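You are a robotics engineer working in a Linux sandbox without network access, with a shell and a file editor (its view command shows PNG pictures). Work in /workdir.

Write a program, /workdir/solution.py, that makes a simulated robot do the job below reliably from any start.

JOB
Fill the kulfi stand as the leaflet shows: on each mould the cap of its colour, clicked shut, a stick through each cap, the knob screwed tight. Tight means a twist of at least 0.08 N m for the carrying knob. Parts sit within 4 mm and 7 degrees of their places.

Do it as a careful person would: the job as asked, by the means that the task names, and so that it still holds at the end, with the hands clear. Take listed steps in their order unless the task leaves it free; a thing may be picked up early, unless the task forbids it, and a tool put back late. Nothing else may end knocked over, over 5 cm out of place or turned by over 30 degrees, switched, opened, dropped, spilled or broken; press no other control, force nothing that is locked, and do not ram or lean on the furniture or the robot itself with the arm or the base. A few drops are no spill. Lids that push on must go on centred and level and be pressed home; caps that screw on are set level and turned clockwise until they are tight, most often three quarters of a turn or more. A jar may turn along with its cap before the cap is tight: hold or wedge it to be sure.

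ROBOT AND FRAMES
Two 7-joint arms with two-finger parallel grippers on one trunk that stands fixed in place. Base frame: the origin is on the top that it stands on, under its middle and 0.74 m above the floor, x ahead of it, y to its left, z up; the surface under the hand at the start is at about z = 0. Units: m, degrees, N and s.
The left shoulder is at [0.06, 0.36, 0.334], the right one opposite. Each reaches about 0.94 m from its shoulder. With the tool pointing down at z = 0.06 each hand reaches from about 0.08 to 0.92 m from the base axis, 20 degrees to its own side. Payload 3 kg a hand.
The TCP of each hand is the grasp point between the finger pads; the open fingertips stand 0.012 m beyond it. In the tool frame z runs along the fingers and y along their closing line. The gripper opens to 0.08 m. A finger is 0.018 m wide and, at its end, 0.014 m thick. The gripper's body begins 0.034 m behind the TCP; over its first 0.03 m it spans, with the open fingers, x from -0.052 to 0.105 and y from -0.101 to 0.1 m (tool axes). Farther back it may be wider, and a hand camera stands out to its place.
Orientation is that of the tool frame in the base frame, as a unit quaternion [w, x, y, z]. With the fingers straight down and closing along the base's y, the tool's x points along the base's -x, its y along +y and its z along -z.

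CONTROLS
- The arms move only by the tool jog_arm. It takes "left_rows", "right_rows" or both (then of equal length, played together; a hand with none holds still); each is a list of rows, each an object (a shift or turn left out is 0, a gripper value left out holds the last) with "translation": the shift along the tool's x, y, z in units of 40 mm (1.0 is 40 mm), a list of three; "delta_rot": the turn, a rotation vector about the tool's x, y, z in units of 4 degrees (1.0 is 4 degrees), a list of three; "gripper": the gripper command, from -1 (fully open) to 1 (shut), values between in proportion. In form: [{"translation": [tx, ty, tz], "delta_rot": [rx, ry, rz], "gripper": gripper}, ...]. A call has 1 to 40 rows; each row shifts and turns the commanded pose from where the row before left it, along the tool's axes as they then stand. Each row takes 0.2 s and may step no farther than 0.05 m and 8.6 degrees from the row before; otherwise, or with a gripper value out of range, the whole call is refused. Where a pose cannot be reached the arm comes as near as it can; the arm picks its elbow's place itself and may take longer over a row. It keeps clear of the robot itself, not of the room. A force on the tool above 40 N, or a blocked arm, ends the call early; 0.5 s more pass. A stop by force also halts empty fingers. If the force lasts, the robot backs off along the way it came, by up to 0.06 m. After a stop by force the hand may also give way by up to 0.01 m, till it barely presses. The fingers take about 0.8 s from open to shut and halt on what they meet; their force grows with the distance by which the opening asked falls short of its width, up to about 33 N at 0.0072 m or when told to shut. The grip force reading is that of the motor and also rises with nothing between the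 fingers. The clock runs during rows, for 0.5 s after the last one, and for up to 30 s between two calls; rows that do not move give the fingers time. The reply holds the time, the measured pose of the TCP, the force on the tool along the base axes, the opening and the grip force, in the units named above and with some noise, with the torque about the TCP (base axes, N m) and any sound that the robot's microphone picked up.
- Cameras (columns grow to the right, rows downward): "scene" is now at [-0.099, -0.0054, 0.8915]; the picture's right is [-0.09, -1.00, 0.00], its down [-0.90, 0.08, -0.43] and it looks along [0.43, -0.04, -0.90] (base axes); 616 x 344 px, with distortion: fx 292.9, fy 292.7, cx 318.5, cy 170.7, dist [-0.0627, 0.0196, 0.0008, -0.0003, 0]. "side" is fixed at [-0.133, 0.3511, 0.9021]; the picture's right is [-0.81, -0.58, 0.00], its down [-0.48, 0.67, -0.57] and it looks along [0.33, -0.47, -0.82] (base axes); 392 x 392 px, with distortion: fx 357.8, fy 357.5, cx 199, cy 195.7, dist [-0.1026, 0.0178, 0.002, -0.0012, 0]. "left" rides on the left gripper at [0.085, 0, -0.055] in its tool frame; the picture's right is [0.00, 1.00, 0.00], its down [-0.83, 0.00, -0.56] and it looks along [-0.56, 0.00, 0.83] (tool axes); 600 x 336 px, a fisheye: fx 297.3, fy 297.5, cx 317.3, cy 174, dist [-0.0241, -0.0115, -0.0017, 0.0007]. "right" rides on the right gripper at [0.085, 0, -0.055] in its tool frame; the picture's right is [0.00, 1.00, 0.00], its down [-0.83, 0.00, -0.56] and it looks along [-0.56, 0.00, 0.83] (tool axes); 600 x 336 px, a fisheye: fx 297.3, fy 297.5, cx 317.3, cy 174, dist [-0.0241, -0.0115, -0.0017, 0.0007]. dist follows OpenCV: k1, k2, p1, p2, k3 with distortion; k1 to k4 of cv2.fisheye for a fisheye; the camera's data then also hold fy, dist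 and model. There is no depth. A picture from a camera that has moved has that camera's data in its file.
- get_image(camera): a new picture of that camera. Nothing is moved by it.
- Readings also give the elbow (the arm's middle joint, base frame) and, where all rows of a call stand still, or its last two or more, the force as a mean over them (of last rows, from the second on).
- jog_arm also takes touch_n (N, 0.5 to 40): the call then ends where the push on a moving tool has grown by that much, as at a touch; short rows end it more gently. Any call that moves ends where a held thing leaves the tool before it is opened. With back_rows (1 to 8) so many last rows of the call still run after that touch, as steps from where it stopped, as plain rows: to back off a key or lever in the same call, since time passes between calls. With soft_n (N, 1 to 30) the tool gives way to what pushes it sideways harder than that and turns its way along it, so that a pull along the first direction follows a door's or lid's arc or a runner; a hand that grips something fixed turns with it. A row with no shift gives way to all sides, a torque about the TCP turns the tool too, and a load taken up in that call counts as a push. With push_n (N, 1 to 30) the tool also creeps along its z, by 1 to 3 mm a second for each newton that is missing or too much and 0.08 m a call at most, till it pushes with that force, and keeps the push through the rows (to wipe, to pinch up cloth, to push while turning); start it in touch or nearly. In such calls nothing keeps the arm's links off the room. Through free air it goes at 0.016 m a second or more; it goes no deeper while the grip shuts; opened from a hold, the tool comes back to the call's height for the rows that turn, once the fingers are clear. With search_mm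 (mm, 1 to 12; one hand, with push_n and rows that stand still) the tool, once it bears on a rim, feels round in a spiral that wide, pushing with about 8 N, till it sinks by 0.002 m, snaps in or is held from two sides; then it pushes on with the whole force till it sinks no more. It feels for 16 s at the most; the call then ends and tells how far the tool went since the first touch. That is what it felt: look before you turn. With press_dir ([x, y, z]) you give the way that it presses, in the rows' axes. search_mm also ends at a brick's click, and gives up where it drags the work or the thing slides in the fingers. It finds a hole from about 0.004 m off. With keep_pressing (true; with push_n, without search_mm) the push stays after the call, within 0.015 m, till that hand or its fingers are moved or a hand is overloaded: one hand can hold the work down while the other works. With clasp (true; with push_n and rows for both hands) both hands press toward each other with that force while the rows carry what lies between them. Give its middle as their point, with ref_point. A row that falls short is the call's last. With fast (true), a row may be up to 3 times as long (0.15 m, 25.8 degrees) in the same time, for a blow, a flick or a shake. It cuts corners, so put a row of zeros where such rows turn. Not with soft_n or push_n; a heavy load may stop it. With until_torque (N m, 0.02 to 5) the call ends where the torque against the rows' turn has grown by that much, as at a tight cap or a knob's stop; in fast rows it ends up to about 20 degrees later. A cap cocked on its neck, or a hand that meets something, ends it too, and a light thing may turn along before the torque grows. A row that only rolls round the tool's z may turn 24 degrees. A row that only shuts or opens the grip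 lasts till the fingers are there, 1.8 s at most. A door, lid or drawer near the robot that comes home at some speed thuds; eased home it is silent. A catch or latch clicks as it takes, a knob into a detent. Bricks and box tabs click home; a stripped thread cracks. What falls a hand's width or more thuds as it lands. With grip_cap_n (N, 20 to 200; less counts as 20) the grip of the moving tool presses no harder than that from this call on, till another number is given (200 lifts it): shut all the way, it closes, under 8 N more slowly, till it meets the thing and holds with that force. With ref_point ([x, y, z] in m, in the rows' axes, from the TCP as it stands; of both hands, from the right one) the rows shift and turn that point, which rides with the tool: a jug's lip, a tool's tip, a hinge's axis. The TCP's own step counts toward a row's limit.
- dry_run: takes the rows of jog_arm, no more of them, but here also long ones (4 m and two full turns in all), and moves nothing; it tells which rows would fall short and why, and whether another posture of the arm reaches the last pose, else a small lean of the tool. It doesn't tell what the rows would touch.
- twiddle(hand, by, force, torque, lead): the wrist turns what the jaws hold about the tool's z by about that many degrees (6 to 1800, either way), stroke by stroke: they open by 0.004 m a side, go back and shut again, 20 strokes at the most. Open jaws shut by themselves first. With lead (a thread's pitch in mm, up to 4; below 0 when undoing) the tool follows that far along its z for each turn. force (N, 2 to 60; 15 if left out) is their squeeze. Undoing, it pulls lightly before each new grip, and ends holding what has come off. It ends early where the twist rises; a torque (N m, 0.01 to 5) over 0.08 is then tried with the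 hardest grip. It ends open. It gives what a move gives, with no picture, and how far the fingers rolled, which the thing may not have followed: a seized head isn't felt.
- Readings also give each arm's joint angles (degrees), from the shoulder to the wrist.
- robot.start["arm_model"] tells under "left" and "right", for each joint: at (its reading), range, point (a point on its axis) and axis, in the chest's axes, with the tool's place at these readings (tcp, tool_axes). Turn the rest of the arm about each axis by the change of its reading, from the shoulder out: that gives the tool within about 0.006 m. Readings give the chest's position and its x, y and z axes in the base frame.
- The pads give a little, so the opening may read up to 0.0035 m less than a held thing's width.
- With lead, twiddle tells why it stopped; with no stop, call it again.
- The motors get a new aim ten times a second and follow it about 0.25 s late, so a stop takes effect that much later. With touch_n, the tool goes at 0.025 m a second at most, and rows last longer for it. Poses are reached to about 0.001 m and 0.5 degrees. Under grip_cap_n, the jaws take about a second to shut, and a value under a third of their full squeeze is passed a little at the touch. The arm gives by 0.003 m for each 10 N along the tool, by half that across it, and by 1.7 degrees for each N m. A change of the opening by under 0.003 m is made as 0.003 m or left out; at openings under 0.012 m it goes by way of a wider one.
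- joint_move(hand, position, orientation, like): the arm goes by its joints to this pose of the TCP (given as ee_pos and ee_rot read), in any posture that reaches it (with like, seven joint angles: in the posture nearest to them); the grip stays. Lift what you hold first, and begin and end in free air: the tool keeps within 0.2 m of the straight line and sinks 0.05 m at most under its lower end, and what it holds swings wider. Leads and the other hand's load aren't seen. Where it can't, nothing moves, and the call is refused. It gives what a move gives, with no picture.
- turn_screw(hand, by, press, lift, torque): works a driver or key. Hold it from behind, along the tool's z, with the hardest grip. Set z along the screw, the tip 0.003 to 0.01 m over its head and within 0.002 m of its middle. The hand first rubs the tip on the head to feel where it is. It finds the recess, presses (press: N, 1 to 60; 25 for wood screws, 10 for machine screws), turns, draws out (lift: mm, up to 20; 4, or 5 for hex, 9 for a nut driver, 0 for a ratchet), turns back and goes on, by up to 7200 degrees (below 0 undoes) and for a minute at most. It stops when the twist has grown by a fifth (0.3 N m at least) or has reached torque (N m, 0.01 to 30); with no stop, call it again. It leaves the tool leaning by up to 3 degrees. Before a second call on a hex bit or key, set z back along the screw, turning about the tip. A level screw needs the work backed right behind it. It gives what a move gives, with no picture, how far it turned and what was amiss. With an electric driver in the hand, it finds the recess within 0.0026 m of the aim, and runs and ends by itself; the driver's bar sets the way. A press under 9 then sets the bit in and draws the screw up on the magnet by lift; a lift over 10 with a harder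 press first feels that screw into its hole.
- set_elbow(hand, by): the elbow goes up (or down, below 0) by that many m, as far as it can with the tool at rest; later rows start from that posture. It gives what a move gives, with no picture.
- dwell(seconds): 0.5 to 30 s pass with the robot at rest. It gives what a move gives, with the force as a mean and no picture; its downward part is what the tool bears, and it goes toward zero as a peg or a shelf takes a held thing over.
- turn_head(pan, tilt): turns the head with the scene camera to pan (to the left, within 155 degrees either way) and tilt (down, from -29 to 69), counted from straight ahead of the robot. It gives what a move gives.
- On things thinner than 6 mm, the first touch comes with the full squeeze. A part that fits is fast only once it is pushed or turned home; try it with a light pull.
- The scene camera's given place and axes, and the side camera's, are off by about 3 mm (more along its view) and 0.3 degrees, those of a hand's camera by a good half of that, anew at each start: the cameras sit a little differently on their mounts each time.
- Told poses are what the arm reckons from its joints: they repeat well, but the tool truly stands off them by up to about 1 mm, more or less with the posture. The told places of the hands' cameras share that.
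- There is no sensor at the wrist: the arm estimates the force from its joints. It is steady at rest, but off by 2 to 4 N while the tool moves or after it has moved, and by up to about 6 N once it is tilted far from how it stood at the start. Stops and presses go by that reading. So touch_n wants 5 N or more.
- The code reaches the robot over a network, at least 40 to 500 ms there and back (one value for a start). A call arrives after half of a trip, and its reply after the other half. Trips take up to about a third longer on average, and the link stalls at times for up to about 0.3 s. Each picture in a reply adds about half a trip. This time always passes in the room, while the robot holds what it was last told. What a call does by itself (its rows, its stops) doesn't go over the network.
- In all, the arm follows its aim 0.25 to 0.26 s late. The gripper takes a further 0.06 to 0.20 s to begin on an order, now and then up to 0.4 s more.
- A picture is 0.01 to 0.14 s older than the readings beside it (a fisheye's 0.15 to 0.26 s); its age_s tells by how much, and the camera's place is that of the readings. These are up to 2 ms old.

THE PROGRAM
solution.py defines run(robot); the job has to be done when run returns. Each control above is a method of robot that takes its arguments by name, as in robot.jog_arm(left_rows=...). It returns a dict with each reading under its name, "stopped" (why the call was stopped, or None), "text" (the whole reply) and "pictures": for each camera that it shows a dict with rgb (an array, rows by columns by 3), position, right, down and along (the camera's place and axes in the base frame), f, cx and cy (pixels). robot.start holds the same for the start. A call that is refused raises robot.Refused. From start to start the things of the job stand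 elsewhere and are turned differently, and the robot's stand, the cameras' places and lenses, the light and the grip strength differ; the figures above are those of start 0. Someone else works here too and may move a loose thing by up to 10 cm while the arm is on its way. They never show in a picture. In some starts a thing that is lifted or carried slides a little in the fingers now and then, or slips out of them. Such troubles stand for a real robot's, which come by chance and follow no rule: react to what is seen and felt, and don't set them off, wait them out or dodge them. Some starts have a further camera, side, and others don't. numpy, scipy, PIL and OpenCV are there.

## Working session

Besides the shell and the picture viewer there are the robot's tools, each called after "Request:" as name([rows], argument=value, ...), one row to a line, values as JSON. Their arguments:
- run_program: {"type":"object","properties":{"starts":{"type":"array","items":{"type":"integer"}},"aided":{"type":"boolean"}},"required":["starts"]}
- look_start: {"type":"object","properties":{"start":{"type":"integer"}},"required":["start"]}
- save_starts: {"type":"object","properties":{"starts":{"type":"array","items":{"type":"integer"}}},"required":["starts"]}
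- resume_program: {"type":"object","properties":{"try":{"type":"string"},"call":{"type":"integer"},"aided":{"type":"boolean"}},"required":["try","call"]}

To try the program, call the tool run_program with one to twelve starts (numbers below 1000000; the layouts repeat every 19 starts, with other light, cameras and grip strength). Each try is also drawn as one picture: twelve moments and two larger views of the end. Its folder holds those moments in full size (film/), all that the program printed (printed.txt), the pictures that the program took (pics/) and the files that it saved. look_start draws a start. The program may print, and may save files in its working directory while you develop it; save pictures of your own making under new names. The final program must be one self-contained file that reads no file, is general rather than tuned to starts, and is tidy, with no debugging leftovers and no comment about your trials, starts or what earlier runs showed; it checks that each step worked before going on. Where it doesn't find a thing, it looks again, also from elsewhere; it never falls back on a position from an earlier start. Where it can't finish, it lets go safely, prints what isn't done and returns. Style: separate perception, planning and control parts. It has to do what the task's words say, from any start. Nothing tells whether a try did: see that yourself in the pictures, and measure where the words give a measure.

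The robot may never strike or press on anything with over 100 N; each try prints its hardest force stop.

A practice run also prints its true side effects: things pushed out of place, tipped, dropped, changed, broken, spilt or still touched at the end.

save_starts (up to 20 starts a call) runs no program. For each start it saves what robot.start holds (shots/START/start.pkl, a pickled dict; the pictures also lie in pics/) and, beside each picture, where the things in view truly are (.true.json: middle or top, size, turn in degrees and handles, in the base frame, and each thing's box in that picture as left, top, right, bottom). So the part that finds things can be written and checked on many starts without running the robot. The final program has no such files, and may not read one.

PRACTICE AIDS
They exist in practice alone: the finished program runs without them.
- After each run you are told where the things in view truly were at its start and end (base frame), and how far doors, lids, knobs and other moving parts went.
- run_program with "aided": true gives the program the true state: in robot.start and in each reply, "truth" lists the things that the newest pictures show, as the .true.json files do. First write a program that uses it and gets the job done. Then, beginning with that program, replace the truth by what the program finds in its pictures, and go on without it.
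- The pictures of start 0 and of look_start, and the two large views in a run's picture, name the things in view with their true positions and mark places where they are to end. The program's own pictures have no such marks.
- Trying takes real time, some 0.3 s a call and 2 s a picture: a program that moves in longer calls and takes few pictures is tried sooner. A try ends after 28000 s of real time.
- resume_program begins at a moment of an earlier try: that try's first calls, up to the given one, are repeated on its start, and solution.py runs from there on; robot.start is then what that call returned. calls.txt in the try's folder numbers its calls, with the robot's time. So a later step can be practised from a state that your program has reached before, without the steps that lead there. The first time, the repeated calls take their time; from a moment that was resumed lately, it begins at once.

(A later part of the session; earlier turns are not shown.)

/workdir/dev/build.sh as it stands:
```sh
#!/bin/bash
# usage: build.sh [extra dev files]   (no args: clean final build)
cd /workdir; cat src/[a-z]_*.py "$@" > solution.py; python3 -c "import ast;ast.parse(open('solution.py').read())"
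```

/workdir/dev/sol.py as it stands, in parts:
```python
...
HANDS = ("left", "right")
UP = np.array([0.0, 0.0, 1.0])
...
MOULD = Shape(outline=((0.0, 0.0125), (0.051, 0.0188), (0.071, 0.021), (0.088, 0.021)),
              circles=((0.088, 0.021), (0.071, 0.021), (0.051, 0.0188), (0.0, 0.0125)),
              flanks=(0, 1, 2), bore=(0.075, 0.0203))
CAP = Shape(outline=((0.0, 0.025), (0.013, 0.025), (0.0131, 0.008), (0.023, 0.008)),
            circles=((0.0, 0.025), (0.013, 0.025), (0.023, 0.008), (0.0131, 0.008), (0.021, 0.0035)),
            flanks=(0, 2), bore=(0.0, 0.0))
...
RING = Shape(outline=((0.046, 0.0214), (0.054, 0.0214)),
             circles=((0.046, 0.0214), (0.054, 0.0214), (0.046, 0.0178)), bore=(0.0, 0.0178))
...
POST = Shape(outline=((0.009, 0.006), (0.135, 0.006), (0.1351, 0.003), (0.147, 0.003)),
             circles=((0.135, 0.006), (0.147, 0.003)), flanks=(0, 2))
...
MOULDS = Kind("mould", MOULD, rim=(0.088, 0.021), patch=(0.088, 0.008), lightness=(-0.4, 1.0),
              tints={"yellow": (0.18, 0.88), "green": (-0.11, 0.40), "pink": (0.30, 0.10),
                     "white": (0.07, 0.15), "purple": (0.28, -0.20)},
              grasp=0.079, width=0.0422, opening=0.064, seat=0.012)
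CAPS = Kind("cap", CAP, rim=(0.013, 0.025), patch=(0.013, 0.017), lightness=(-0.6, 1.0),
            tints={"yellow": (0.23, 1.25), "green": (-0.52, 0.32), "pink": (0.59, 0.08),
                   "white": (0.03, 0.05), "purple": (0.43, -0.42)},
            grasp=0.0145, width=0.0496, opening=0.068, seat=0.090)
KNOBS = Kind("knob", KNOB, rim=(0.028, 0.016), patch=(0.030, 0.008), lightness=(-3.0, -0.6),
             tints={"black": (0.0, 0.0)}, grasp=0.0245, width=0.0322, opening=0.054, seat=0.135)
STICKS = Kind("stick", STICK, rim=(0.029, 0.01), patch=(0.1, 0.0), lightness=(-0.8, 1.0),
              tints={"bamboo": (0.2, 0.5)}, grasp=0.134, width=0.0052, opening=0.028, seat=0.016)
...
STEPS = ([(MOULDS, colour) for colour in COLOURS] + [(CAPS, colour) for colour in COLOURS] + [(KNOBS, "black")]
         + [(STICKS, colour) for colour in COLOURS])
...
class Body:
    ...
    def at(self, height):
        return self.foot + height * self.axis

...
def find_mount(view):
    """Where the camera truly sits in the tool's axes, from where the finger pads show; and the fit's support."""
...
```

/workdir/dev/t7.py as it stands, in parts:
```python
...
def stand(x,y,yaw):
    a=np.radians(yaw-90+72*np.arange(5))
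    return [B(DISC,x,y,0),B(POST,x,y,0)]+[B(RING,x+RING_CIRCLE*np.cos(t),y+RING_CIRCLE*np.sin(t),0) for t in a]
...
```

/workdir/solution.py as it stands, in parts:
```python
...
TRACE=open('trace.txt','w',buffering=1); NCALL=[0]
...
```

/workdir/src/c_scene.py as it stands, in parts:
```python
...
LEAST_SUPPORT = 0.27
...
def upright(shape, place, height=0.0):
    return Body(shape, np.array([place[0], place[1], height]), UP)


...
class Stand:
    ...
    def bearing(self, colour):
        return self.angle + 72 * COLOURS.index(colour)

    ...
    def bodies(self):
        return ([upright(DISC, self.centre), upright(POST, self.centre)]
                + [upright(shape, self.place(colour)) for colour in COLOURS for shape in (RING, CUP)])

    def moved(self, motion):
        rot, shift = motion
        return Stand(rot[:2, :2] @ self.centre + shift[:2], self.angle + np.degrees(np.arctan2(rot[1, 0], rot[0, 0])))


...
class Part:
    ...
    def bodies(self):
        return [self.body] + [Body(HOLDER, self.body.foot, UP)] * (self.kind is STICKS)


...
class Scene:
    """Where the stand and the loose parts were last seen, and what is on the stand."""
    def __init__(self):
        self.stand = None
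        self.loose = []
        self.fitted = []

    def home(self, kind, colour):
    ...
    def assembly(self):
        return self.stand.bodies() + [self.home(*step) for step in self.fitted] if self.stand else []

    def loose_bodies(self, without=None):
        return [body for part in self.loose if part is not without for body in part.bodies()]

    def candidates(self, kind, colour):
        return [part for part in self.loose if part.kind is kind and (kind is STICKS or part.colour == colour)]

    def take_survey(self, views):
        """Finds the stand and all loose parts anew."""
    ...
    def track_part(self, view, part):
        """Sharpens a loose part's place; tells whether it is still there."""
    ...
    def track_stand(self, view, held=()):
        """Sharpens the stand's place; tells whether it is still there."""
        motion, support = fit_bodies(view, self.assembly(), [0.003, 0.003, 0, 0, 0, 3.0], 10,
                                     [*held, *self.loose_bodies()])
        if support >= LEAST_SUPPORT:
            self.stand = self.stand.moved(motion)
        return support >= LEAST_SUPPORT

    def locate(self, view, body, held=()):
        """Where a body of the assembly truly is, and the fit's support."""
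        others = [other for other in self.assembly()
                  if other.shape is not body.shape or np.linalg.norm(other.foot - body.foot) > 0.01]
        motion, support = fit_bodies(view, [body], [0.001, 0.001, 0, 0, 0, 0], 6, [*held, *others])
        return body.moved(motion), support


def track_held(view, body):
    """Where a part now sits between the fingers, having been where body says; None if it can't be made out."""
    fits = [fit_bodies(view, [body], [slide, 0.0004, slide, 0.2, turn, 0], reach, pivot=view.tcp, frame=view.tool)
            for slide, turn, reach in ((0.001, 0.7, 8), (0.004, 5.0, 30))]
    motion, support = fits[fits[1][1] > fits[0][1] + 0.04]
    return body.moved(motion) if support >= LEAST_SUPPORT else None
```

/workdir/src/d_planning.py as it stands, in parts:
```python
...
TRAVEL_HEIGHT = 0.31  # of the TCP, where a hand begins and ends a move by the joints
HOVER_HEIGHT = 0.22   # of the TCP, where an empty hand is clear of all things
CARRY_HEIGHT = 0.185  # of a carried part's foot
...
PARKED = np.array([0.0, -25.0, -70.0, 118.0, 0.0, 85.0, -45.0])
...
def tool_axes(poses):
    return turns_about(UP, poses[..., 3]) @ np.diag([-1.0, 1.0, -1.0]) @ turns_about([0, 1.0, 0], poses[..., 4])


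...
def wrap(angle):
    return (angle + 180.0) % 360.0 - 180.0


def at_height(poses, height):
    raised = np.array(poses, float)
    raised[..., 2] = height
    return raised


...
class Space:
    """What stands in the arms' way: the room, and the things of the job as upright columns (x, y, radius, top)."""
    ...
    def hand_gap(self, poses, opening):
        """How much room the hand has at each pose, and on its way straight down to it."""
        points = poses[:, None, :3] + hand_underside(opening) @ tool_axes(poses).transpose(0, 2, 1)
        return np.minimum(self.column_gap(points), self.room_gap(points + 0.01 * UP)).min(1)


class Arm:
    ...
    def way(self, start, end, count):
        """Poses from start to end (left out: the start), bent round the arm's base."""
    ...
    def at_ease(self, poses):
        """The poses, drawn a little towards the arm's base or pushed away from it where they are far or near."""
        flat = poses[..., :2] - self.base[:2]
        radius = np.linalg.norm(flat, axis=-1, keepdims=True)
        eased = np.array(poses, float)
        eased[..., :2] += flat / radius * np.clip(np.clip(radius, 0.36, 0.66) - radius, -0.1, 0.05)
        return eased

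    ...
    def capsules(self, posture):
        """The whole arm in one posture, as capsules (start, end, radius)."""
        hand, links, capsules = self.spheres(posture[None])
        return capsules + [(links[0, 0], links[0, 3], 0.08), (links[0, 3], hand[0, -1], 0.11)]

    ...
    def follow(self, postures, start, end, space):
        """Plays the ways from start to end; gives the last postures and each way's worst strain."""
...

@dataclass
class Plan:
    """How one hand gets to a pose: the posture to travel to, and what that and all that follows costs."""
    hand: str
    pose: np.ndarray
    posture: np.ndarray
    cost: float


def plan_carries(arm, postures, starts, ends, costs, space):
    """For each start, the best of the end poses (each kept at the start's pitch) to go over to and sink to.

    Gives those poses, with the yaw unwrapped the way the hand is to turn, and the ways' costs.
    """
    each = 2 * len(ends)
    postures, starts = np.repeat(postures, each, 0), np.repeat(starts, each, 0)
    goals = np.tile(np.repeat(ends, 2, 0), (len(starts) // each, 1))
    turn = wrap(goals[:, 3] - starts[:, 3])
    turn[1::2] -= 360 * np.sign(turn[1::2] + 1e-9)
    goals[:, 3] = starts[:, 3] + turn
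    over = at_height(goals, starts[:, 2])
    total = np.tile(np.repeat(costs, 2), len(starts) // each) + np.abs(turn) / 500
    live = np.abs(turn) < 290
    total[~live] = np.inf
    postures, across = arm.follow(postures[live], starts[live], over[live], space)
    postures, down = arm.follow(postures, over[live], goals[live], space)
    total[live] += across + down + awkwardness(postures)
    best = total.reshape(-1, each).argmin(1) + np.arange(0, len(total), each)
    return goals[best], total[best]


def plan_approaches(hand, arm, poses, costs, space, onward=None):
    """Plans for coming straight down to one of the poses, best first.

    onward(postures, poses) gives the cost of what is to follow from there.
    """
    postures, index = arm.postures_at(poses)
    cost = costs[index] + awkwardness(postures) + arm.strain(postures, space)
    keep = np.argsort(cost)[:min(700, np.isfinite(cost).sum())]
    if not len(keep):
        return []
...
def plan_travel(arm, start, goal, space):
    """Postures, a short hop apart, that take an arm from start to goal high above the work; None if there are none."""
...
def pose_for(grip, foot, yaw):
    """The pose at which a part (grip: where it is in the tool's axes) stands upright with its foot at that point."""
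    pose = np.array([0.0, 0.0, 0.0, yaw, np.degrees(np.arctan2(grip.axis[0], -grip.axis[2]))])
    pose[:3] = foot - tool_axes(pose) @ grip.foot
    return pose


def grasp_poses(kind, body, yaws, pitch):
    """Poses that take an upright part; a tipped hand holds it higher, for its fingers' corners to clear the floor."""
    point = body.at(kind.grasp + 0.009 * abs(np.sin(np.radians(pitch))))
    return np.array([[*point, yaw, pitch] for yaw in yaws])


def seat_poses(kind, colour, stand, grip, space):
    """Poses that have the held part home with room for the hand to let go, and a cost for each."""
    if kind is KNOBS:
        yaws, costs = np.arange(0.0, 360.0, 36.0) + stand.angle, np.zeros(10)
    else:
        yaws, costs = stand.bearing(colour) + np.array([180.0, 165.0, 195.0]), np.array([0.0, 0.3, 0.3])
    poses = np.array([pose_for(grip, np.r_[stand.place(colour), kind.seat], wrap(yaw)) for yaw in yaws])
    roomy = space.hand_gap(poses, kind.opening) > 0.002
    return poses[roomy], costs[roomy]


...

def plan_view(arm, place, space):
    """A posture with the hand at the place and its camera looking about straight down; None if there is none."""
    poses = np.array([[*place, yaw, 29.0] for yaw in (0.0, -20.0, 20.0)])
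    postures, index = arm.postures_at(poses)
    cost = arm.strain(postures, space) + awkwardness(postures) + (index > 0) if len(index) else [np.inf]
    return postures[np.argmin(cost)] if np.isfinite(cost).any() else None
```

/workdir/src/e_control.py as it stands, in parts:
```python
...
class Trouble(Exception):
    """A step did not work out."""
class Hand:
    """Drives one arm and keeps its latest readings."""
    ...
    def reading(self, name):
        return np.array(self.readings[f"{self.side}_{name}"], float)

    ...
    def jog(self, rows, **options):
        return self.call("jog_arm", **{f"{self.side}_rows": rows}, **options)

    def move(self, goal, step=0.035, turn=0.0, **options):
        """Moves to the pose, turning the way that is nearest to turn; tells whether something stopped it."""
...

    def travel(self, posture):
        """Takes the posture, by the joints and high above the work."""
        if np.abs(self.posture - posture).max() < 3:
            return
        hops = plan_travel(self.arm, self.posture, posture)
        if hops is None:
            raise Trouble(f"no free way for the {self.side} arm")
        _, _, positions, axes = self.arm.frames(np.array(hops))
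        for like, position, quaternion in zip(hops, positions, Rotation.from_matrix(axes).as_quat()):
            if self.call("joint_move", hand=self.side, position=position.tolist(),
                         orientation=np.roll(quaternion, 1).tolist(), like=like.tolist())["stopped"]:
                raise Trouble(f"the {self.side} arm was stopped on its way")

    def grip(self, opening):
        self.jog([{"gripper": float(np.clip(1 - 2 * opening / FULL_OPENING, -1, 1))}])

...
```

```bash
cd /workdir; python3 - <<'E'
s=open('src/d_planning.py').read()
a=s.index('def seat_poses'); b=s.index('def plan_view')
s=s[:a]+'''@dataclass
class Aim:
    """Where a part's foot is to go, the hand's yaws that may put it there, and a cost for each."""
    foot: np.ndarray
    yaws: np.ndarray
    costs: np.ndarray

    def poses(self, kind, grip, space):
        """The poses that have the held part there with room for the hand to let go, and their costs."""
        poses = np.array([pose_for(grip, self.foot, wrap(yaw)) for yaw in self.yaws])
        roomy = space.hand_gap(poses, kind.opening) > 0.002
        return poses[roomy], self.costs[roomy]


def aim_at_rest(foot):
    return Aim(foot, np.arange(0.0, 360.0, 36.0), np.zeros(10))


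def aim_at_home(kind, colour, scene):
    """At a ring the hand keeps its camera outside, where the post is not in its way."""
    foot = scene.home(kind, colour).foot
    if kind is KNOBS:
        return aim_at_rest(foot)
    return Aim(foot, scene.stand.bearing(colour) + np.array([180.0, 168.0, 192.0]), np.array([0.0, 0.3, 0.3]))


def carrying(poses, kind):
    """The poses raised so far that a held part clears all that stands on the table."""
    return at_height(poses, CARRY_HEIGHT + kind.grasp)


def plan_pick(arms, space, kind, body, aim, in_use):
    """The best plan for taking a part so that it can be brought to the aim; None if there is none."""
    plans = []
    for pitch in (0.0, -14.0, 14.0, -26.0, 26.0):
        poses = grasp_poses(kind, body, np.arange(-180.0, 180.0, 15.0), pitch)
        gaps, axes = space.hand_gap(poses, kind.opening), tool_axes(poses[0])
        ends, costs = aim.poses(kind, body.moved((axes.T, -axes.T @ poses[0, :3])), space)
        if not len(ends) or gaps.max() < 0.004:
            continue
        for hand in sorted(arms, key=lambda side: side != in_use):
            arm = arms[hand]

            def onward(postures, starts):
                postures, lift = arm.follow(postures, starts, carrying(starts, kind), space)
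                return lift + plan_carries(arm, postures, carrying(starts, kind), ends, costs, space)[1]

            extra = 2 * np.exp(-gaps / 0.008) + abs(pitch) / 10 + 0.8 * (hand != in_use)
            plans += plan_approaches(hand, arm, poses[gaps >= 0.004], extra[gaps >= 0.004], space, onward)[:1]
            if plans and min(plan.cost for plan in plans) < 1.2 + abs(pitch) / 10:
                break
        if plans and min(plan.cost for plan in plans) < 2.6 + abs(pitch) / 10:
            break
    return min(plans, key=lambda plan: plan.cost, default=None)


'''+s[b:]
open('src/d_planning.py','w').write(s)

s=open('src/c_scene.py').read()
s=s.replace('''        self.fitted = []
''','''        self.fitted = []   # the steps whose parts are on the stand
        self.vacated = []  # the level places that parts were taken from
''')
open('src/c_scene.py','w').write(s)

s=open('src/e_control.py').read()
s=s.replace("def travel(self, posture):","def travel(self, posture, space):").replace("plan_travel(self.arm, self.posture, posture)","plan_travel(self.arm, self.posture, posture, space)")
s=s.replace('''    def grip(self''','''    def rise(self, height):
        if self.pose[2] < height - 0.002 and self.move(at_height(self.pose, height)):
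            raise Trouble(f"the {self.side} hand was stopped as it rose")

    def press(self, force, seconds, **options):
        """Presses straight down with that force."""
        self.jog([{}] * round(seconds / 0.2), push_n=force, press_dir=(-UP @ self.axes).tolist(), **options)

    def grip(self''')
open('src/e_control.py','w').write(s)
E
cat > src/f_job.py <<'E'


# ======================================================================================
# The job
# ======================================================================================

SURVEY_PLACES = np.array([[0.39, 0.07, 0.35], [0.29, 0.21, 0.35], [0.39, 0.33, 0.35]])  # of the left hand
SURVEY_SHIFTS = np.array([[0.0, 0.0, 0.0], [-0.04, 0.05, -0.03], [0.03, -0.04, 0.03]])
GUARD = 7.0       # N: the push at which a careful move ends
TIGHT = 0.15      # N m
ATTEMPTS = 5


def lifted(pose, by):
    return at_height(pose, pose[2] + by)


class Job:
    """Takes the parts to the stand one by one, with one hand at a time."""

    def __init__(self, robot):
        readings = dict(robot.start)
        self.hands = {side: Hand(robot, side, readings) for side in HANDS}
        self.arms = {side: hand.arm for side, hand in self.hands.items()}
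        for side, other in (HANDS, HANDS[::-1]):
            self.arms[side].neighbours += self.arms[other].capsules(PARKED)
        self.hand = self.hands["right"]
        self.scene = Scene()
        self.surveys = 0
        self.held = None  # the part in the hand, with its body in the tool's axes
        self.done = []

    def space(self, without=None):
        return Space(self.scene.assembly() + self.scene.loose_bodies(without), self.scene.stand)

    # ---- looking about

    def get_ready(self):
        for hand in self.hands.values():
            hand.rise(0.34)
            mount, support = find_mount(hand.look())
            if support > 0.4:
                hand.mount = mount

    def use(self, side):
        """Parks the other arm."""
        self.hands[HANDS[1 - HANDS.index(side)]].travel(PARKED, self.space())
        self.hand = self.hands[side]

    def survey(self):
        """Looks over the whole table with both hands, each time from other places."""
        places, views = SURVEY_PLACES + SURVEY_SHIFTS[self.surveys % len(SURVEY_SHIFTS)], []
        self.surveys += 1
        for side in sorted(HANDS, key=lambda side: side != self.hand.side):
            self.use(side)
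            for place in places[::-1] if views else places:
                posture = plan_view(self.hand.arm, place * [1, 1 if side == "left" else -1, 1], self.space())
                if posture is not None:
                    self.hand.travel(posture, self.space())
                    views.append(self.hand.look())
        self.scene.take_survey(views)

    # ---- taking and carrying

    def held_body(self):
        return self.held.body.moved((self.hand.axes, self.hand.pose[:3]))

    def hold(self, part, body, axes, tcp):
        self.held = replace(part, body=body.moved((axes.T, -axes.T @ tcp)))

    def check_grip(self):
        if abs(self.hand.opening - self.held.kind.width) > 0.003:
            raise Trouble(f"the {self.held.kind.name} is not between the fingers")

    def approach(self, plan, opening, space):
        """Brings the planned hand over its pose, with the jaws so far open."""
        self.use(plan.hand)
        self.hand.travel(plan.posture, space)
        self.hand.grip(opening)
        if self.hand.move(at_height(plan.pose, HOVER_HEIGHT)):
            raise Trouble("the hand met something on its way")

    def pick(self, part, plan):
        kind, pose = part.kind, plan.pose
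        self.approach(plan, kind.opening, self.space())
        for above in (0.04, 0.0):
            if not self.scene.track_part(self.hand.look(), part):
                raise Trouble(f"the {part.colour} {kind.name} is not where it was")
            pose = grasp_poses(kind, part.body, [pose[3]], pose[4])[0]
            if self.hand.move(lifted(pose, above), **({} if above else {"touch_n": GUARD})):
                raise Trouble(f"the hand met something at the {part.colour} {kind.name}")
        self.scene.loose.remove(part)
        self.scene.vacated.append(part.body.foot)
        self.hand.grip(0.0)
        self.hold(part, part.body, self.hand.axes, self.hand.pose[:3])
        self.held.body.foot[1] = 0.0
        self.check_grip()

    def carry(self, aim):
        """Lifts the held part and takes it over the aim."""
        hand, kind, space = self.hand, self.held.kind, self.space()
        hand.rise(carrying(hand.pose, kind)[2])
        self.check_grip()
        ends, costs = aim.poses(kind, self.held.body, space)
        goals, costs = plan_carries(hand.arm, hand.posture[None], hand.pose[None], ends, costs, space) if len(ends) \
            else (None, [np.inf])
        if not np.isfinite(costs[0]):
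            raise Trouble(f"no way to carry the {kind.name}")
        if hand.move(at_height(goals[0], hand.pose[2]), turn=goals[0, 3] - hand.pose[3]):
            raise Trouble(f"the {kind.name} was stopped on its way")
        self.check_grip()

    def look_at_held(self):
        """Sees how the part sits between the fingers."""
        view = self.hand.look()
        self.check_grip()
        body = track_held(view, self.held.body.moved((view.tool, view.tcp)))
        if body is None:
            raise Trouble(f"the held {self.held.kind.name} can't be made out")
        self.hold(self.held, body, view.tool, view.tcp)
        return view, body

    def release(self):
        self.hand.grip(self.held.kind.opening)
        self.held = None

    # ---- fitting

    def line_up(self, colour, receiver, mouth):
        """Brings the held part's foot close over the mouth (a height) of what is to receive it.

        receiver() gives that body, or None for the stand as a whole. Gives the pose that has the part home.
        """
        kind = self.held.kind
        for attempt in range(4):
            view, body = self.look_at_held()
            if not self.scene.track_stand(view, [body]):
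                raise Trouble("the stand is not where it was")
            foot = self.scene.home(kind, colour).foot
            if receiver() and attempt:
                found, support = self.scene.locate(view, receiver(), [body])
                if support >= LEAST_SUPPORT:
                    foot[:2] = found.foot[:2]
            home = pose_for(self.held.body, foot, self.hand.pose[3])
            if self.hand.move(lifted(home, mouth + 0.014 - kind.seat)):
                raise Trouble(f"the {kind.name} met something over the stand")
            if attempt and np.linalg.norm((foot - body.foot)[:2]) < 0.0015:
                break
        return home

    def height_of_held(self):
        return self.held_body().foot[2]

    def feel_down(self, pose, slowly_from=0.008):
        """Sinks to a little below the pose, ending at a touch; tells whether there was one."""
        if self.hand.pose[2] > pose[2] + slowly_from + 0.002 and self.hand.move(lifted(pose, slowly_from), touch_n=GUARD):
            return True
        return self.hand.move(lifted(pose, -0.004), step=0.002, touch_n=GUARD)

    def fit_mould(self, colour):
        home = self.line_up(colour, lambda: None, RING.height)
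        self.feel_down(home, 0.012)
        if self.height_of_held() > MOULDS.seat + 0.0025:
            self.hand.press(8, 2, search_mm=3)
        self.check_grip()
        if abs(self.height_of_held() - MOULDS.seat) > 0.003:
            raise Trouble(f"the {colour} mould did not go home")
        self.release()

    def fit_cap(self, colour):
        mould = lambda: self.scene.home(MOULDS, colour)
        home = self.line_up(colour, mould, MOULDS.seat + MOULD.height)
        self.hand.sounds.clear()
        self.feel_down(home, 0.014)
        self.hand.press(12, 1.6)
        if self.height_of_held() > CAPS.seat + 0.005:
            self.hand.press(12, 2, search_mm=3)
        self.check_grip()
        if self.height_of_held() > CAPS.seat + 0.005:
            raise Trouble(f"the {colour} cap did not go on")
        self.release()
        top = np.r_[self.hand.pose[:2], CAPS.seat + CAPS.rim[0] + 0.012, self.hand.pose[3], 0.0]
        self.hand.move(lifted(top, 0.008))
        self.hand.grip(0.023)
        self.feel_down(top)
        self.hand.press(30, 2.4)

    def fit_knob(self, colour):
        post = lambda: upright(POST, self.scene.stand.centre)
        home = self.line_up(colour, post, POST.height)
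        self.feel_down(lifted(home, 0.006), 0.010)
        if self.height_of_held() > POST.height - 0.003:
            self.hand.press(8, 2, search_mm=3)
        self.check_grip()
        if self.height_of_held() > POST.height - 0.003:
            raise Trouble("the knob did not go onto the stud")
        head = self.held_body().at(KNOBS.grasp)
        self.release()
        self.hand.move([*head, self.hand.pose[3], 0.0])
        for _ in range(6):
            reply = self.hand.call("twiddle", hand=self.hand.side, by=900, force=20, torque=TIGHT, lead=1.0)
            if reply["stopped"]:
                break

    def fit_stick(self, colour):
        cap = lambda: self.scene.home(CAPS, colour)
        mouth = CAPS.seat + CAP.height
        home = self.line_up(colour, cap, mouth)
        if self.feel_down(lifted(home, mouth - 0.006 - STICKS.seat), 0.010):
            raise Trouble("the stick missed the hole")
        self.feel_down(home)
        self.check_grip()
        if abs(self.height_of_held() - STICKS.seat) > 0.004:
            raise Trouble(f"the stick did not go home")
        self.release()

    def take_step(self, kind, colour):
        aim = aim_at_home(kind, colour, self.scene)
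        parts = self.scene.candidates(kind, colour)
        if not parts:
            raise Trouble(f"no {kind.name} for the {colour} place is to be seen")
        part = parts[0]
        plan = plan_pick(self.arms, self.space(part), kind, part.body, aim, self.hand.side)
        if plan is None:
            raise Trouble(f"no way to take the {part.colour} {kind.name}")
        self.pick(part, plan)
        self.carry(aim)
        {MOULDS: self.fit_mould, CAPS: self.fit_cap, KNOBS: self.fit_knob, STICKS: self.fit_stick}[kind](colour)
        self.scene.fitted.append((kind, colour))
        self.leave()
        view = self.hand.look()
        self.scene.track_stand(view)

    def leave(self):
        self.hand.rise(HOVER_HEIGHT)

    def recover(self):
        self.hand.grip(0.07)
        self.held = None
        self.hand.rise(HOVER_HEIGHT)
        self.survey()

    def do(self):
        self.get_ready()
        self.use("left")
        self.survey()
        for kind, colour in STEPS:
            for _ in range(2):
                try:
                    self.take_step(kind, colour)
                    break
                except Trouble as trouble:
                    print(f"{colour} {kind.name}: {trouble}")
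                    if self.held:
                        return
                    self.recover()
            else:
                return
        self.hand.travel(PARKED, self.space())


def run(robot):
    Job(robot).do()
E
python3 - <<'E'
s=open('/workdir/src/e_control.py').read()
s=s.replace('''            return
        hops =''','''            return
        if self.pose[2] < TRAVEL_HEIGHT - 0.02:
            self.move(self.arm.at_ease(at_height(self.pose, TRAVEL_HEIGHT)))
        hops =''')
open('/workdir/src/e_control.py','w').write(s)
E
cat > dev/harness.py <<'E'


# ---- development harness ----
import pickle, sys, traceback
np.set_printoptions(precision=4, suppress=True, linewidth=220)
LOG=[]; TAG=['']; TRACE=open('trace.txt','w',buffering=1); NCALL=[0]; TRUTH={}; JOB=[None]
def T_(s): TRACE.write(s+'\n')
_look=Hand.look; _call=Hand.call
def look(self):
    v=_look(self); p=dict(self.readings['pictures'][self.side]); p['cam']=self.side; p['mount']=self.mount
    f=sys._getframe(1); p['tag']=TAG[0]+' '+f.f_code.co_name+'<'+f.f_back.f_code.co_name
    p['read']={k:x for k,x in self.readings.items() if k not in('pictures','arm_model','text')}; LOG.append(p); v.index=len(LOG)-1
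    j=JOB[0]
    if j: 
        import copy
        sc=j.scene; B=lambda b:(b.foot.copy(),b.axis.copy())
        p['scene']=dict(stand=None if sc.stand is None else (sc.stand.centre.copy(),sc.stand.angle),loose=[(q.kind.name,q.colour,*B(q.body)) for q in sc.loose],fitted=[(k.name,c) for k,c in sc.fitted],held=None if not j.held else (j.held.kind.name,j.held.colour,*B(j.held.body)))
    T_(f'   picture {len(LOG)-1} {p["tag"]}')
    for t in self.readings.get('truth',[]):
        if 'stick' in t['name']:
            if t['tilt']>4: T_(f"      truth: stick {t['centre']} tilt {t['tilt']}")
            continue
        o=TRUTH.get(t['name']); TRUTH[t['name']]=t
        if o and (np.abs(np.array(o['centre'])-t['centre']).max()>0.0015 or abs(o['tilt']-t['tilt'])>1): T_(f"      truth: {t['name']} {o['centre']} -> {t['centre']} tilt {t['tilt']} yaw {t['yaw']}")
    return v
def call(self,control,**a):
    try: r=_call(self,control,**a)
    except Trouble as t:
        T_(f'REFUSED {control} {t}'); raise
    NCALL[0]+=1
    if control not in('dwell','get_image') or r.get('heard'):
        extra=[l[:230] for l in r['text'].split('\n') if not l.startswith(('left_','right_','time_s','chest','head','left joints','right joints'))]
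        opt={k:(len(x) if k.endswith('rows') else x) for k,x in a.items() if k not in('hand','position','orientation','like','press_dir')}
        dq=np.abs(self.posture-a['like']).max().round(1) if 'like' in a else ''
        T_(f"{NCALL[0]} t{r.get('time_s')} {self.side[0]} {control[:3]} {' '.join(f'{k[-6:]}={x}' for k,x in opt.items())} {self.pose[:3].round(4)} {self.pose[3:].round(1)} F{self.reading('ft_force')} w{self.opening} q{self.posture.round().astype(int).tolist()} {dq} {extra or ''}".replace(', ',','))
    return r
Hand.look=look; Hand.call=call
_fit=fit_bodies
def fit_bodies(view,bodies,spread,reach,others=(),pivot=None,frame=np.eye(3)):
    m,s=_fit(view,bodies,spread,reach,others,pivot,frame); b=bodies[0].moved(m); f=sys._getframe(1)
    T_(f"      fit {f.f_code.co_name} n{len(bodies)} r{reach} support {s:.2f} foot {b.foot.round(4)} moved {((b.foot-bodies[0].foot)@frame*1000).round(1)} turn {(Rotation.from_matrix(m[0]).as_rotvec(degrees=True)@frame).round(1)}")
    return m,s
_step=Job.take_step
def take_step(self,kind,colour):
    TAG[0]=colour+'-'+kind.name; T_('== '+TAG[0]); return _step(self,kind,colour)
Job.take_step=take_step
_init=Job.__init__
def init(self,robot): _init(self,robot); JOB[0]=self
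Job.__init__=init
_ts=Scene.take_survey
def ts(self,views):
    _ts(self,views); T_(f'   survey: {self.stand} '+' '.join(f'{p.colour}-{p.kind.name}{p.body.foot[:2].round(3)}' for p in self.loose))
Scene.take_survey=ts
_ti=Trouble.__init__
def ti(self,*a): T_('!! '+str(a[0])); Exception.__init__(self,*a)
Trouble.__init__=ti
def savelog(): pickle.dump(LOG,open('log.pkl','wb'))
_run=run
def run(robot):
    try: _run(robot)
    finally: savelog()
E
dev/build.sh dev/harness.py
```

```text
(no output)
```

Request:
run_program(starts=[1], aided=true)

```text
start 1: the program crashed; ended at 62 s after 41 calls; force stops 0; side effects: ku mango is still touched; picture: runs/013_start1/film.png
truly, at the start (base frame, m): kulfi stand middle [0.401, 0.002, 0.074], turned -172.0 degrees; mango mould middle [0.303, 0.215, 0.048], turned -90.0 degrees; bamboo stick middle [0.453, -0.205, 0.074], turned -95.0 degrees; pista mould middle [0.443, 0.375, 0.048], turned -90.0 degrees; bamboo stick middle [0.449, -0.255, 0.074], turned -95.0 degrees; rose mould middle [0.378, 0.285, 0.048], turned -90.0 degrees; bamboo stick middle [0.444, -0.305, 0.074], turned -95.0 degrees; malai mould middle [0.401, 0.177, 0.048], turned 103.0 degrees; bamboo stick middle [0.44, -0.355, 0.074], turned -95.0 degrees; jamun mould middle [0.162, 0.248, 0.044], turned -23.0 degrees; bamboo stick middle [0.435, -0.405, 0.074], turned -95.0 degrees; yellow mould cap middle [0.346, -0.276, 0.016], turned -95.0 degrees; green mould cap middle [0.256, -0.274, 0.016], turned -95.0 degrees; pink mould cap middle [0.359, -0.192, 0.016], turned -95.0 degrees; white mould cap middle [0.269, -0.189, 0.016], turned -95.0 degrees; purple mould cap middle [0.254, -0.359, 0.016], turned -95.0 degrees
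truly, at the end (base frame, m): kulfi stand middle [0.401, 0.002, 0.074], turned -172.0 degrees; mango mould middle [0.334, 0.013, 0.229], turned -85.0 degrees; bamboo stick middle [0.453, -0.205, 0.074], turned -95.0 degrees; pista mould middle [0.443, 0.375, 0.048], turned -90.0 degrees; bamboo stick middle [0.449, -0.255, 0.074], turned -95.0 degrees; rose mould middle [0.378, 0.285, 0.048], turned -90.0 degrees; bamboo stick middle [0.444, -0.305, 0.074], turned -95.0 degrees; malai mould middle [0.401, 0.177, 0.048], turned 103.0 degrees; bamboo stick middle [0.44, -0.355, 0.074], turned -95.0 degrees; jamun mould middle [0.162, 0.248, 0.044], turned -23.0 degrees; bamboo stick middle [0.435, -0.405, 0.074], turned -95.0 degrees; yellow mould cap middle [0.346, -0.276, 0.016], turned -95.0 degrees; green mould cap middle [0.256, -0.274, 0.016], turned -95.0 degrees; pink mould cap middle [0.359, -0.192, 0.016], turned -95.0 degrees; white mould cap middle [0.269, -0.189, 0.016], turned -95.0 degrees; purple mould cap middle [0.254, -0.359, 0.016], turned -95.0 degrees
Traceback (most recent call last):
  File "solution.py", line 1375, in run
    try: _run(robot)
         ~~~~^^^^^^^
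  File "solution.py", line 1315, in run
    Job(robot).do()
    ~~~~~~~~~~~~~^^
  File "solution.py", line 1302, in do
    self.take_step(kind, colour)
    ~~~~~~~~~~~~~~^^^^^^^^^^^^^^
  File "solution.py", line 1360, in take_step
    TAG[0]=colour+'-'+kind.name; T_('== '+TAG[0]); return _step(self,kind,colour)
                                                          ~~~~~^^^^^^^^^^^^^^^^^^
  File "solution.py", line 1280, in take_step
    {MOULDS: self.fit_mould, CAPS: self.fit_cap, KNOBS: self.fit_knob, STICKS: self.fit_stick}[kind](colour)
    ~~~~~~~~~~~~~~~~~~~~~~~~~~~~~~~~~~~~~~~~~~~~~~~~~~~~~~~~~~~~~~~~~~~~~~~~~~~~~~~~~~~~~~~~~~~~~~~~^^^^^^^^
  File "solution.py", line 1213, in fit_mould
    home = self.line_up(colour, lambda: None, RING.height)
  File "solution.py", line 1188, in line_up
    view, body = self.look_at_held()
                 ~~~~~~~~~~~~~~~~~^^
  File "solution.py", line 1169, in look_at_held
    body = track_held(view, self.held.body.moved((view.tool, view.tcp)))
  File "solution.py", line 561, in track_held
    motion, support = fits[fits[1][1] > fits[0][1] + 0.04]
                      ~~~~^^^^^^^^^^^^^^^^^^^^^^^^^^^^^^^^
TypeError: list indices must be integers or slices, not numpy.bool
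```

```bash
cd /workdir; sed -i 's/    motion, support = fits\[fits\[1\]\[1\] > fits\[0\]\[1\] + 0.04\]/    motion, support = fits[1] if fits[1][1] > fits[0][1] + 0.04 else fits[0]/' src/c_scene.py; dev/build.sh dev/harness.py; cut -c1-200 runs/013_start1/trace.txt
```

```text
   picture 0  get_ready<do
3 t2.6 r jog t_rows=1 [ 0.4574 -0.2957  0.3395] [0.2 0. ] F[0.2 1.  0.3] w0.08 q[5,-26,4,144,2,62,7]  
   picture 1  get_ready<do
6 t7.3 r joi  [ 0.2095 -0.7926  0.3855] [-18.5  -8.2] F[-1.5  2.  -0.2] w0.08 q[-1,-24,-70,118,1,85,-46] 1.1 
7 t8.9 l joi  [0.3896 0.0698 0.3498] [ 0.4 28.7] F[ 1.6 -1.3 -1.8] w0.08 q[36,-5,-2,120,16,89,31] 0.5 
   picture 2  survey<do
10 t12.3 l joi  [0.2895 0.2098 0.3499] [ 0.4 28.7] F[ 2.3 -0.4 -1.6] w0.08 q[28,-33,-3,146,11,93,24] 0.9 
   picture 3  survey<do
13 t16.1 l joi  [0.3902 0.3299 0.35  ] [ 0.1 29. ] F[ 1.1 -1.  -1.4] w0.08 q[-13,-20,16,134,6,94,-1] 1.1 
   picture 4  survey<do
16 t19.7 l joi  [0.3182 0.3628 0.4672] [-0.5 -4.1] F[ 2.1 -1.3  0. ] w0.08 q[0,-58,-1,146,0,88,-1] 0.1 
17 t22.3 l joi  [0.2604 0.5669 0.3733] [-22.2 -29.6] F[ 2.4 -0.1  2.3] w0.08 q[-1,-57,-56,146,1,88,-46] 1.2 
18 t24.2 l joi  [0.2096 0.793  0.3856] [18.4 -8. ] F[ 0.6 -1.2  0. ] w0.08 q[-1,-24,-70,118,0,85,-46] 0.6 
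19 t27.2 r joi  [ 0.3901 -0.3294  0.3494] [-0.1 29. ] F[ 1.   0.7 -1.8] w0.08 q[3,-20,1,134,2,94,4] 0.2 
   picture 5  survey<do
22 t30.6 r joi  [ 0.2902 -0.2098  0.3504] [ 0.  29.1] F[ 2.2  1.  -0.7] w0.08 q[28,-33,-4,146,10,94,24] 1.2 
   picture 6  survey<do
25 t34.1 r joi  [ 0.3902 -0.0694  0.3499] [ 0.1 29.3] F[ 0.6  2.6 -0.3] w0.08 q[35,-4,-1,120,16,90,30] 2.4 
   picture 7  survey<do
   survey: Stand(centre=array([0.398, 0.002]), angle=np.float64(170.0)) white-cap[ 0.266 -0.19 ] pink-cap[ 0.356 -0.192] yellow-cap[ 0.344 -0.276] green-cap[ 0.254 -0.274] purple-cap[ 0.252 -0.358] ye
== yellow-mould
28 t43.7 r joi  [0.3016 0.2143 0.31  ] [-15.2  -0.1] F[0.3 1.6 0.2] w0.08 q[66,14,1,104,0,62,83] 2.0 
29 t44.8 r jog t_rows=1 [0.3019 0.2141 0.3099] [-15.2  -0.1] F[0.3 1.6 0.2] w0.0639 q[66,14,1,104,0,62,83]  
30 t46.2 r jog t_rows=3 [0.3017 0.214  0.2197] [-14.7  -0. ] F[0.3 0.2 1.7] w0.0639 q[66,20,2,109,-1,51,82]  
   picture 8 yellow-mould pick<take_step
      fit track_part n1 r10 support 0.62 foot [0.3013 0.2155 0.0043] moved [-0.7  1.5  0.3] turn [0. 0. 0.]
33 t49.4 r jog t_rows=4 [0.3012 0.2148 0.1221] [-15.2  -0. ] F[0.5 0.6 0.8] w0.0639 q[65,29,2,111,-1,40,83]  
   picture 9 yellow-mould pick<take_step
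      fit track_part n1 r10 support 0.56 foot [0.3025 0.2151 0.0026] moved [ 1.2 -0.4 -1.4] turn [0. 0. 0.]
36 t53.6 r jog t_rows=2 ouch_n=7.0 [0.3026 0.2155 0.0816] [-14.7  -0. ] F[ 0.3  1.  -0.1] w0.0639 q[65,34,2,110,-2,36,83]  
37 t55.4 r jog t_rows=1 [0.3026 0.2155 0.0819] [-14.8  -0. ] F[0.2 0.9 0.1] w0.0409 q[65,34,2,110,-2,36,83]  
38 t57.4 r jog t_rows=6 [0.3025 0.2146 0.2635] [-14.8  -0. ] F[ 1.   1.6 -1.5] w0.0409 q[64,17,3,107,-1,57,83]  
39 t59.7 r jog t_rows=7 [0.3344 0.013  0.2631] [-10.3   0.2] F[ 0.   1.  -0.2] w0.0409 q[55,-9,-1,140,0,49,64]  
   picture 10 yellow-mould look_at_held<line_up
      truth: mango mould [0.303, 0.215, 0.048] -> [0.334, 0.013, 0.229] tilt 0 yaw -85.0
      fit track_held n1 r8 support 0.56 foot [0.3349 0.0136 0.1837] moved [-1.  -0.1  0.1] turn [0.1 0.2 0. ]
      fit track_held n1 r30 support 0.59 foot [0.3353 0.0136 0.1827] moved [-1.3 -0.1  1. ] turn [0.1 0.6 0. ]
```

Request:
run_program(starts=[1], aided=true)

```text
start 1: the program ran to its end; ended at 412 s after 249 calls; force stops 0; side effects: none; picture: runs/014_start1/film.png
truly, at the start (base frame, m): kulfi stand middle [0.401, 0.002, 0.074], turned -172.0 degrees; mango mould middle [0.303, 0.215, 0.048], turned -90.0 degrees; bamboo stick middle [0.453, -0.205, 0.074], turned -95.0 degrees; pista mould middle [0.443, 0.375, 0.048], turned -90.0 degrees; bamboo stick middle [0.449, -0.255, 0.074], turned -95.0 degrees; rose mould middle [0.378, 0.285, 0.048], turned -90.0 degrees; bamboo stick middle [0.444, -0.305, 0.074], turned -95.0 degrees; malai mould middle [0.401, 0.177, 0.048], turned 103.0 degrees; bamboo stick middle [0.44, -0.355, 0.074], turned -95.0 degrees; jamun mould middle [0.162, 0.248, 0.044], turned -23.0 degrees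; bamboo stick middle [0.435, -0.405, 0.074], turned -95.0 degrees; yellow mould cap middle [0.346, -0.276, 0.016], turned -95.0 degrees; green mould cap middle [0.256, -0.274, 0.016], turned -95.0 degrees; pink mould cap middle [0.359, -0.192, 0.016], turned -95.0 degrees; white mould cap middle [0.269, -0.189, 0.016], turned -95.0 degrees; purple mould cap middle [0.254, -0.359, 0.016], turned -95.0 degrees
truly, at the end (base frame, m): kulfi stand middle [0.401, 0.002, 0.074], turned -172.0 degrees; mango mould middle [0.338, 0.014, 0.056], turned -85.0 degrees; bamboo stick middle [0.453, -0.205, 0.074], turned -95.0 degrees; pista mould middle [0.37, -0.055, 0.056], turned -85.0 degrees; bamboo stick middle [0.449, -0.255, 0.074], turned -95.0 degrees; rose mould middle [0.446, -0.044, 0.056], turned -92.0 degrees; bamboo stick middle [0.444, -0.305, 0.074], turned -95.0 degrees; malai mould middle [0.458, 0.029, 0.056], turned 100.0 degrees; bamboo stick middle [0.44, -0.355, 0.074], turned -95.0 degrees; jamun mould middle [0.392, 0.066, 0.056], turned 137.0 degrees; bamboo stick middle [0.436, -0.405, 0.074], turned -95.0 degrees; yellow mould cap middle [0.338, 0.013, 0.103], turned -60.0 degrees; green mould cap middle [0.256, -0.274, 0.016], turned -95.0 degrees; pink mould cap middle [0.359, -0.192, 0.016], turned -95.0 degrees; white mould cap middle [0.269, -0.189, 0.016], turned -95.0 degrees; purple mould cap middle [0.254, -0.359, 0.016], turned -95.0 degrees
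yellow cap: the hand met something at the yellow cap
yellow cap: the left hand fell short of its aim
```

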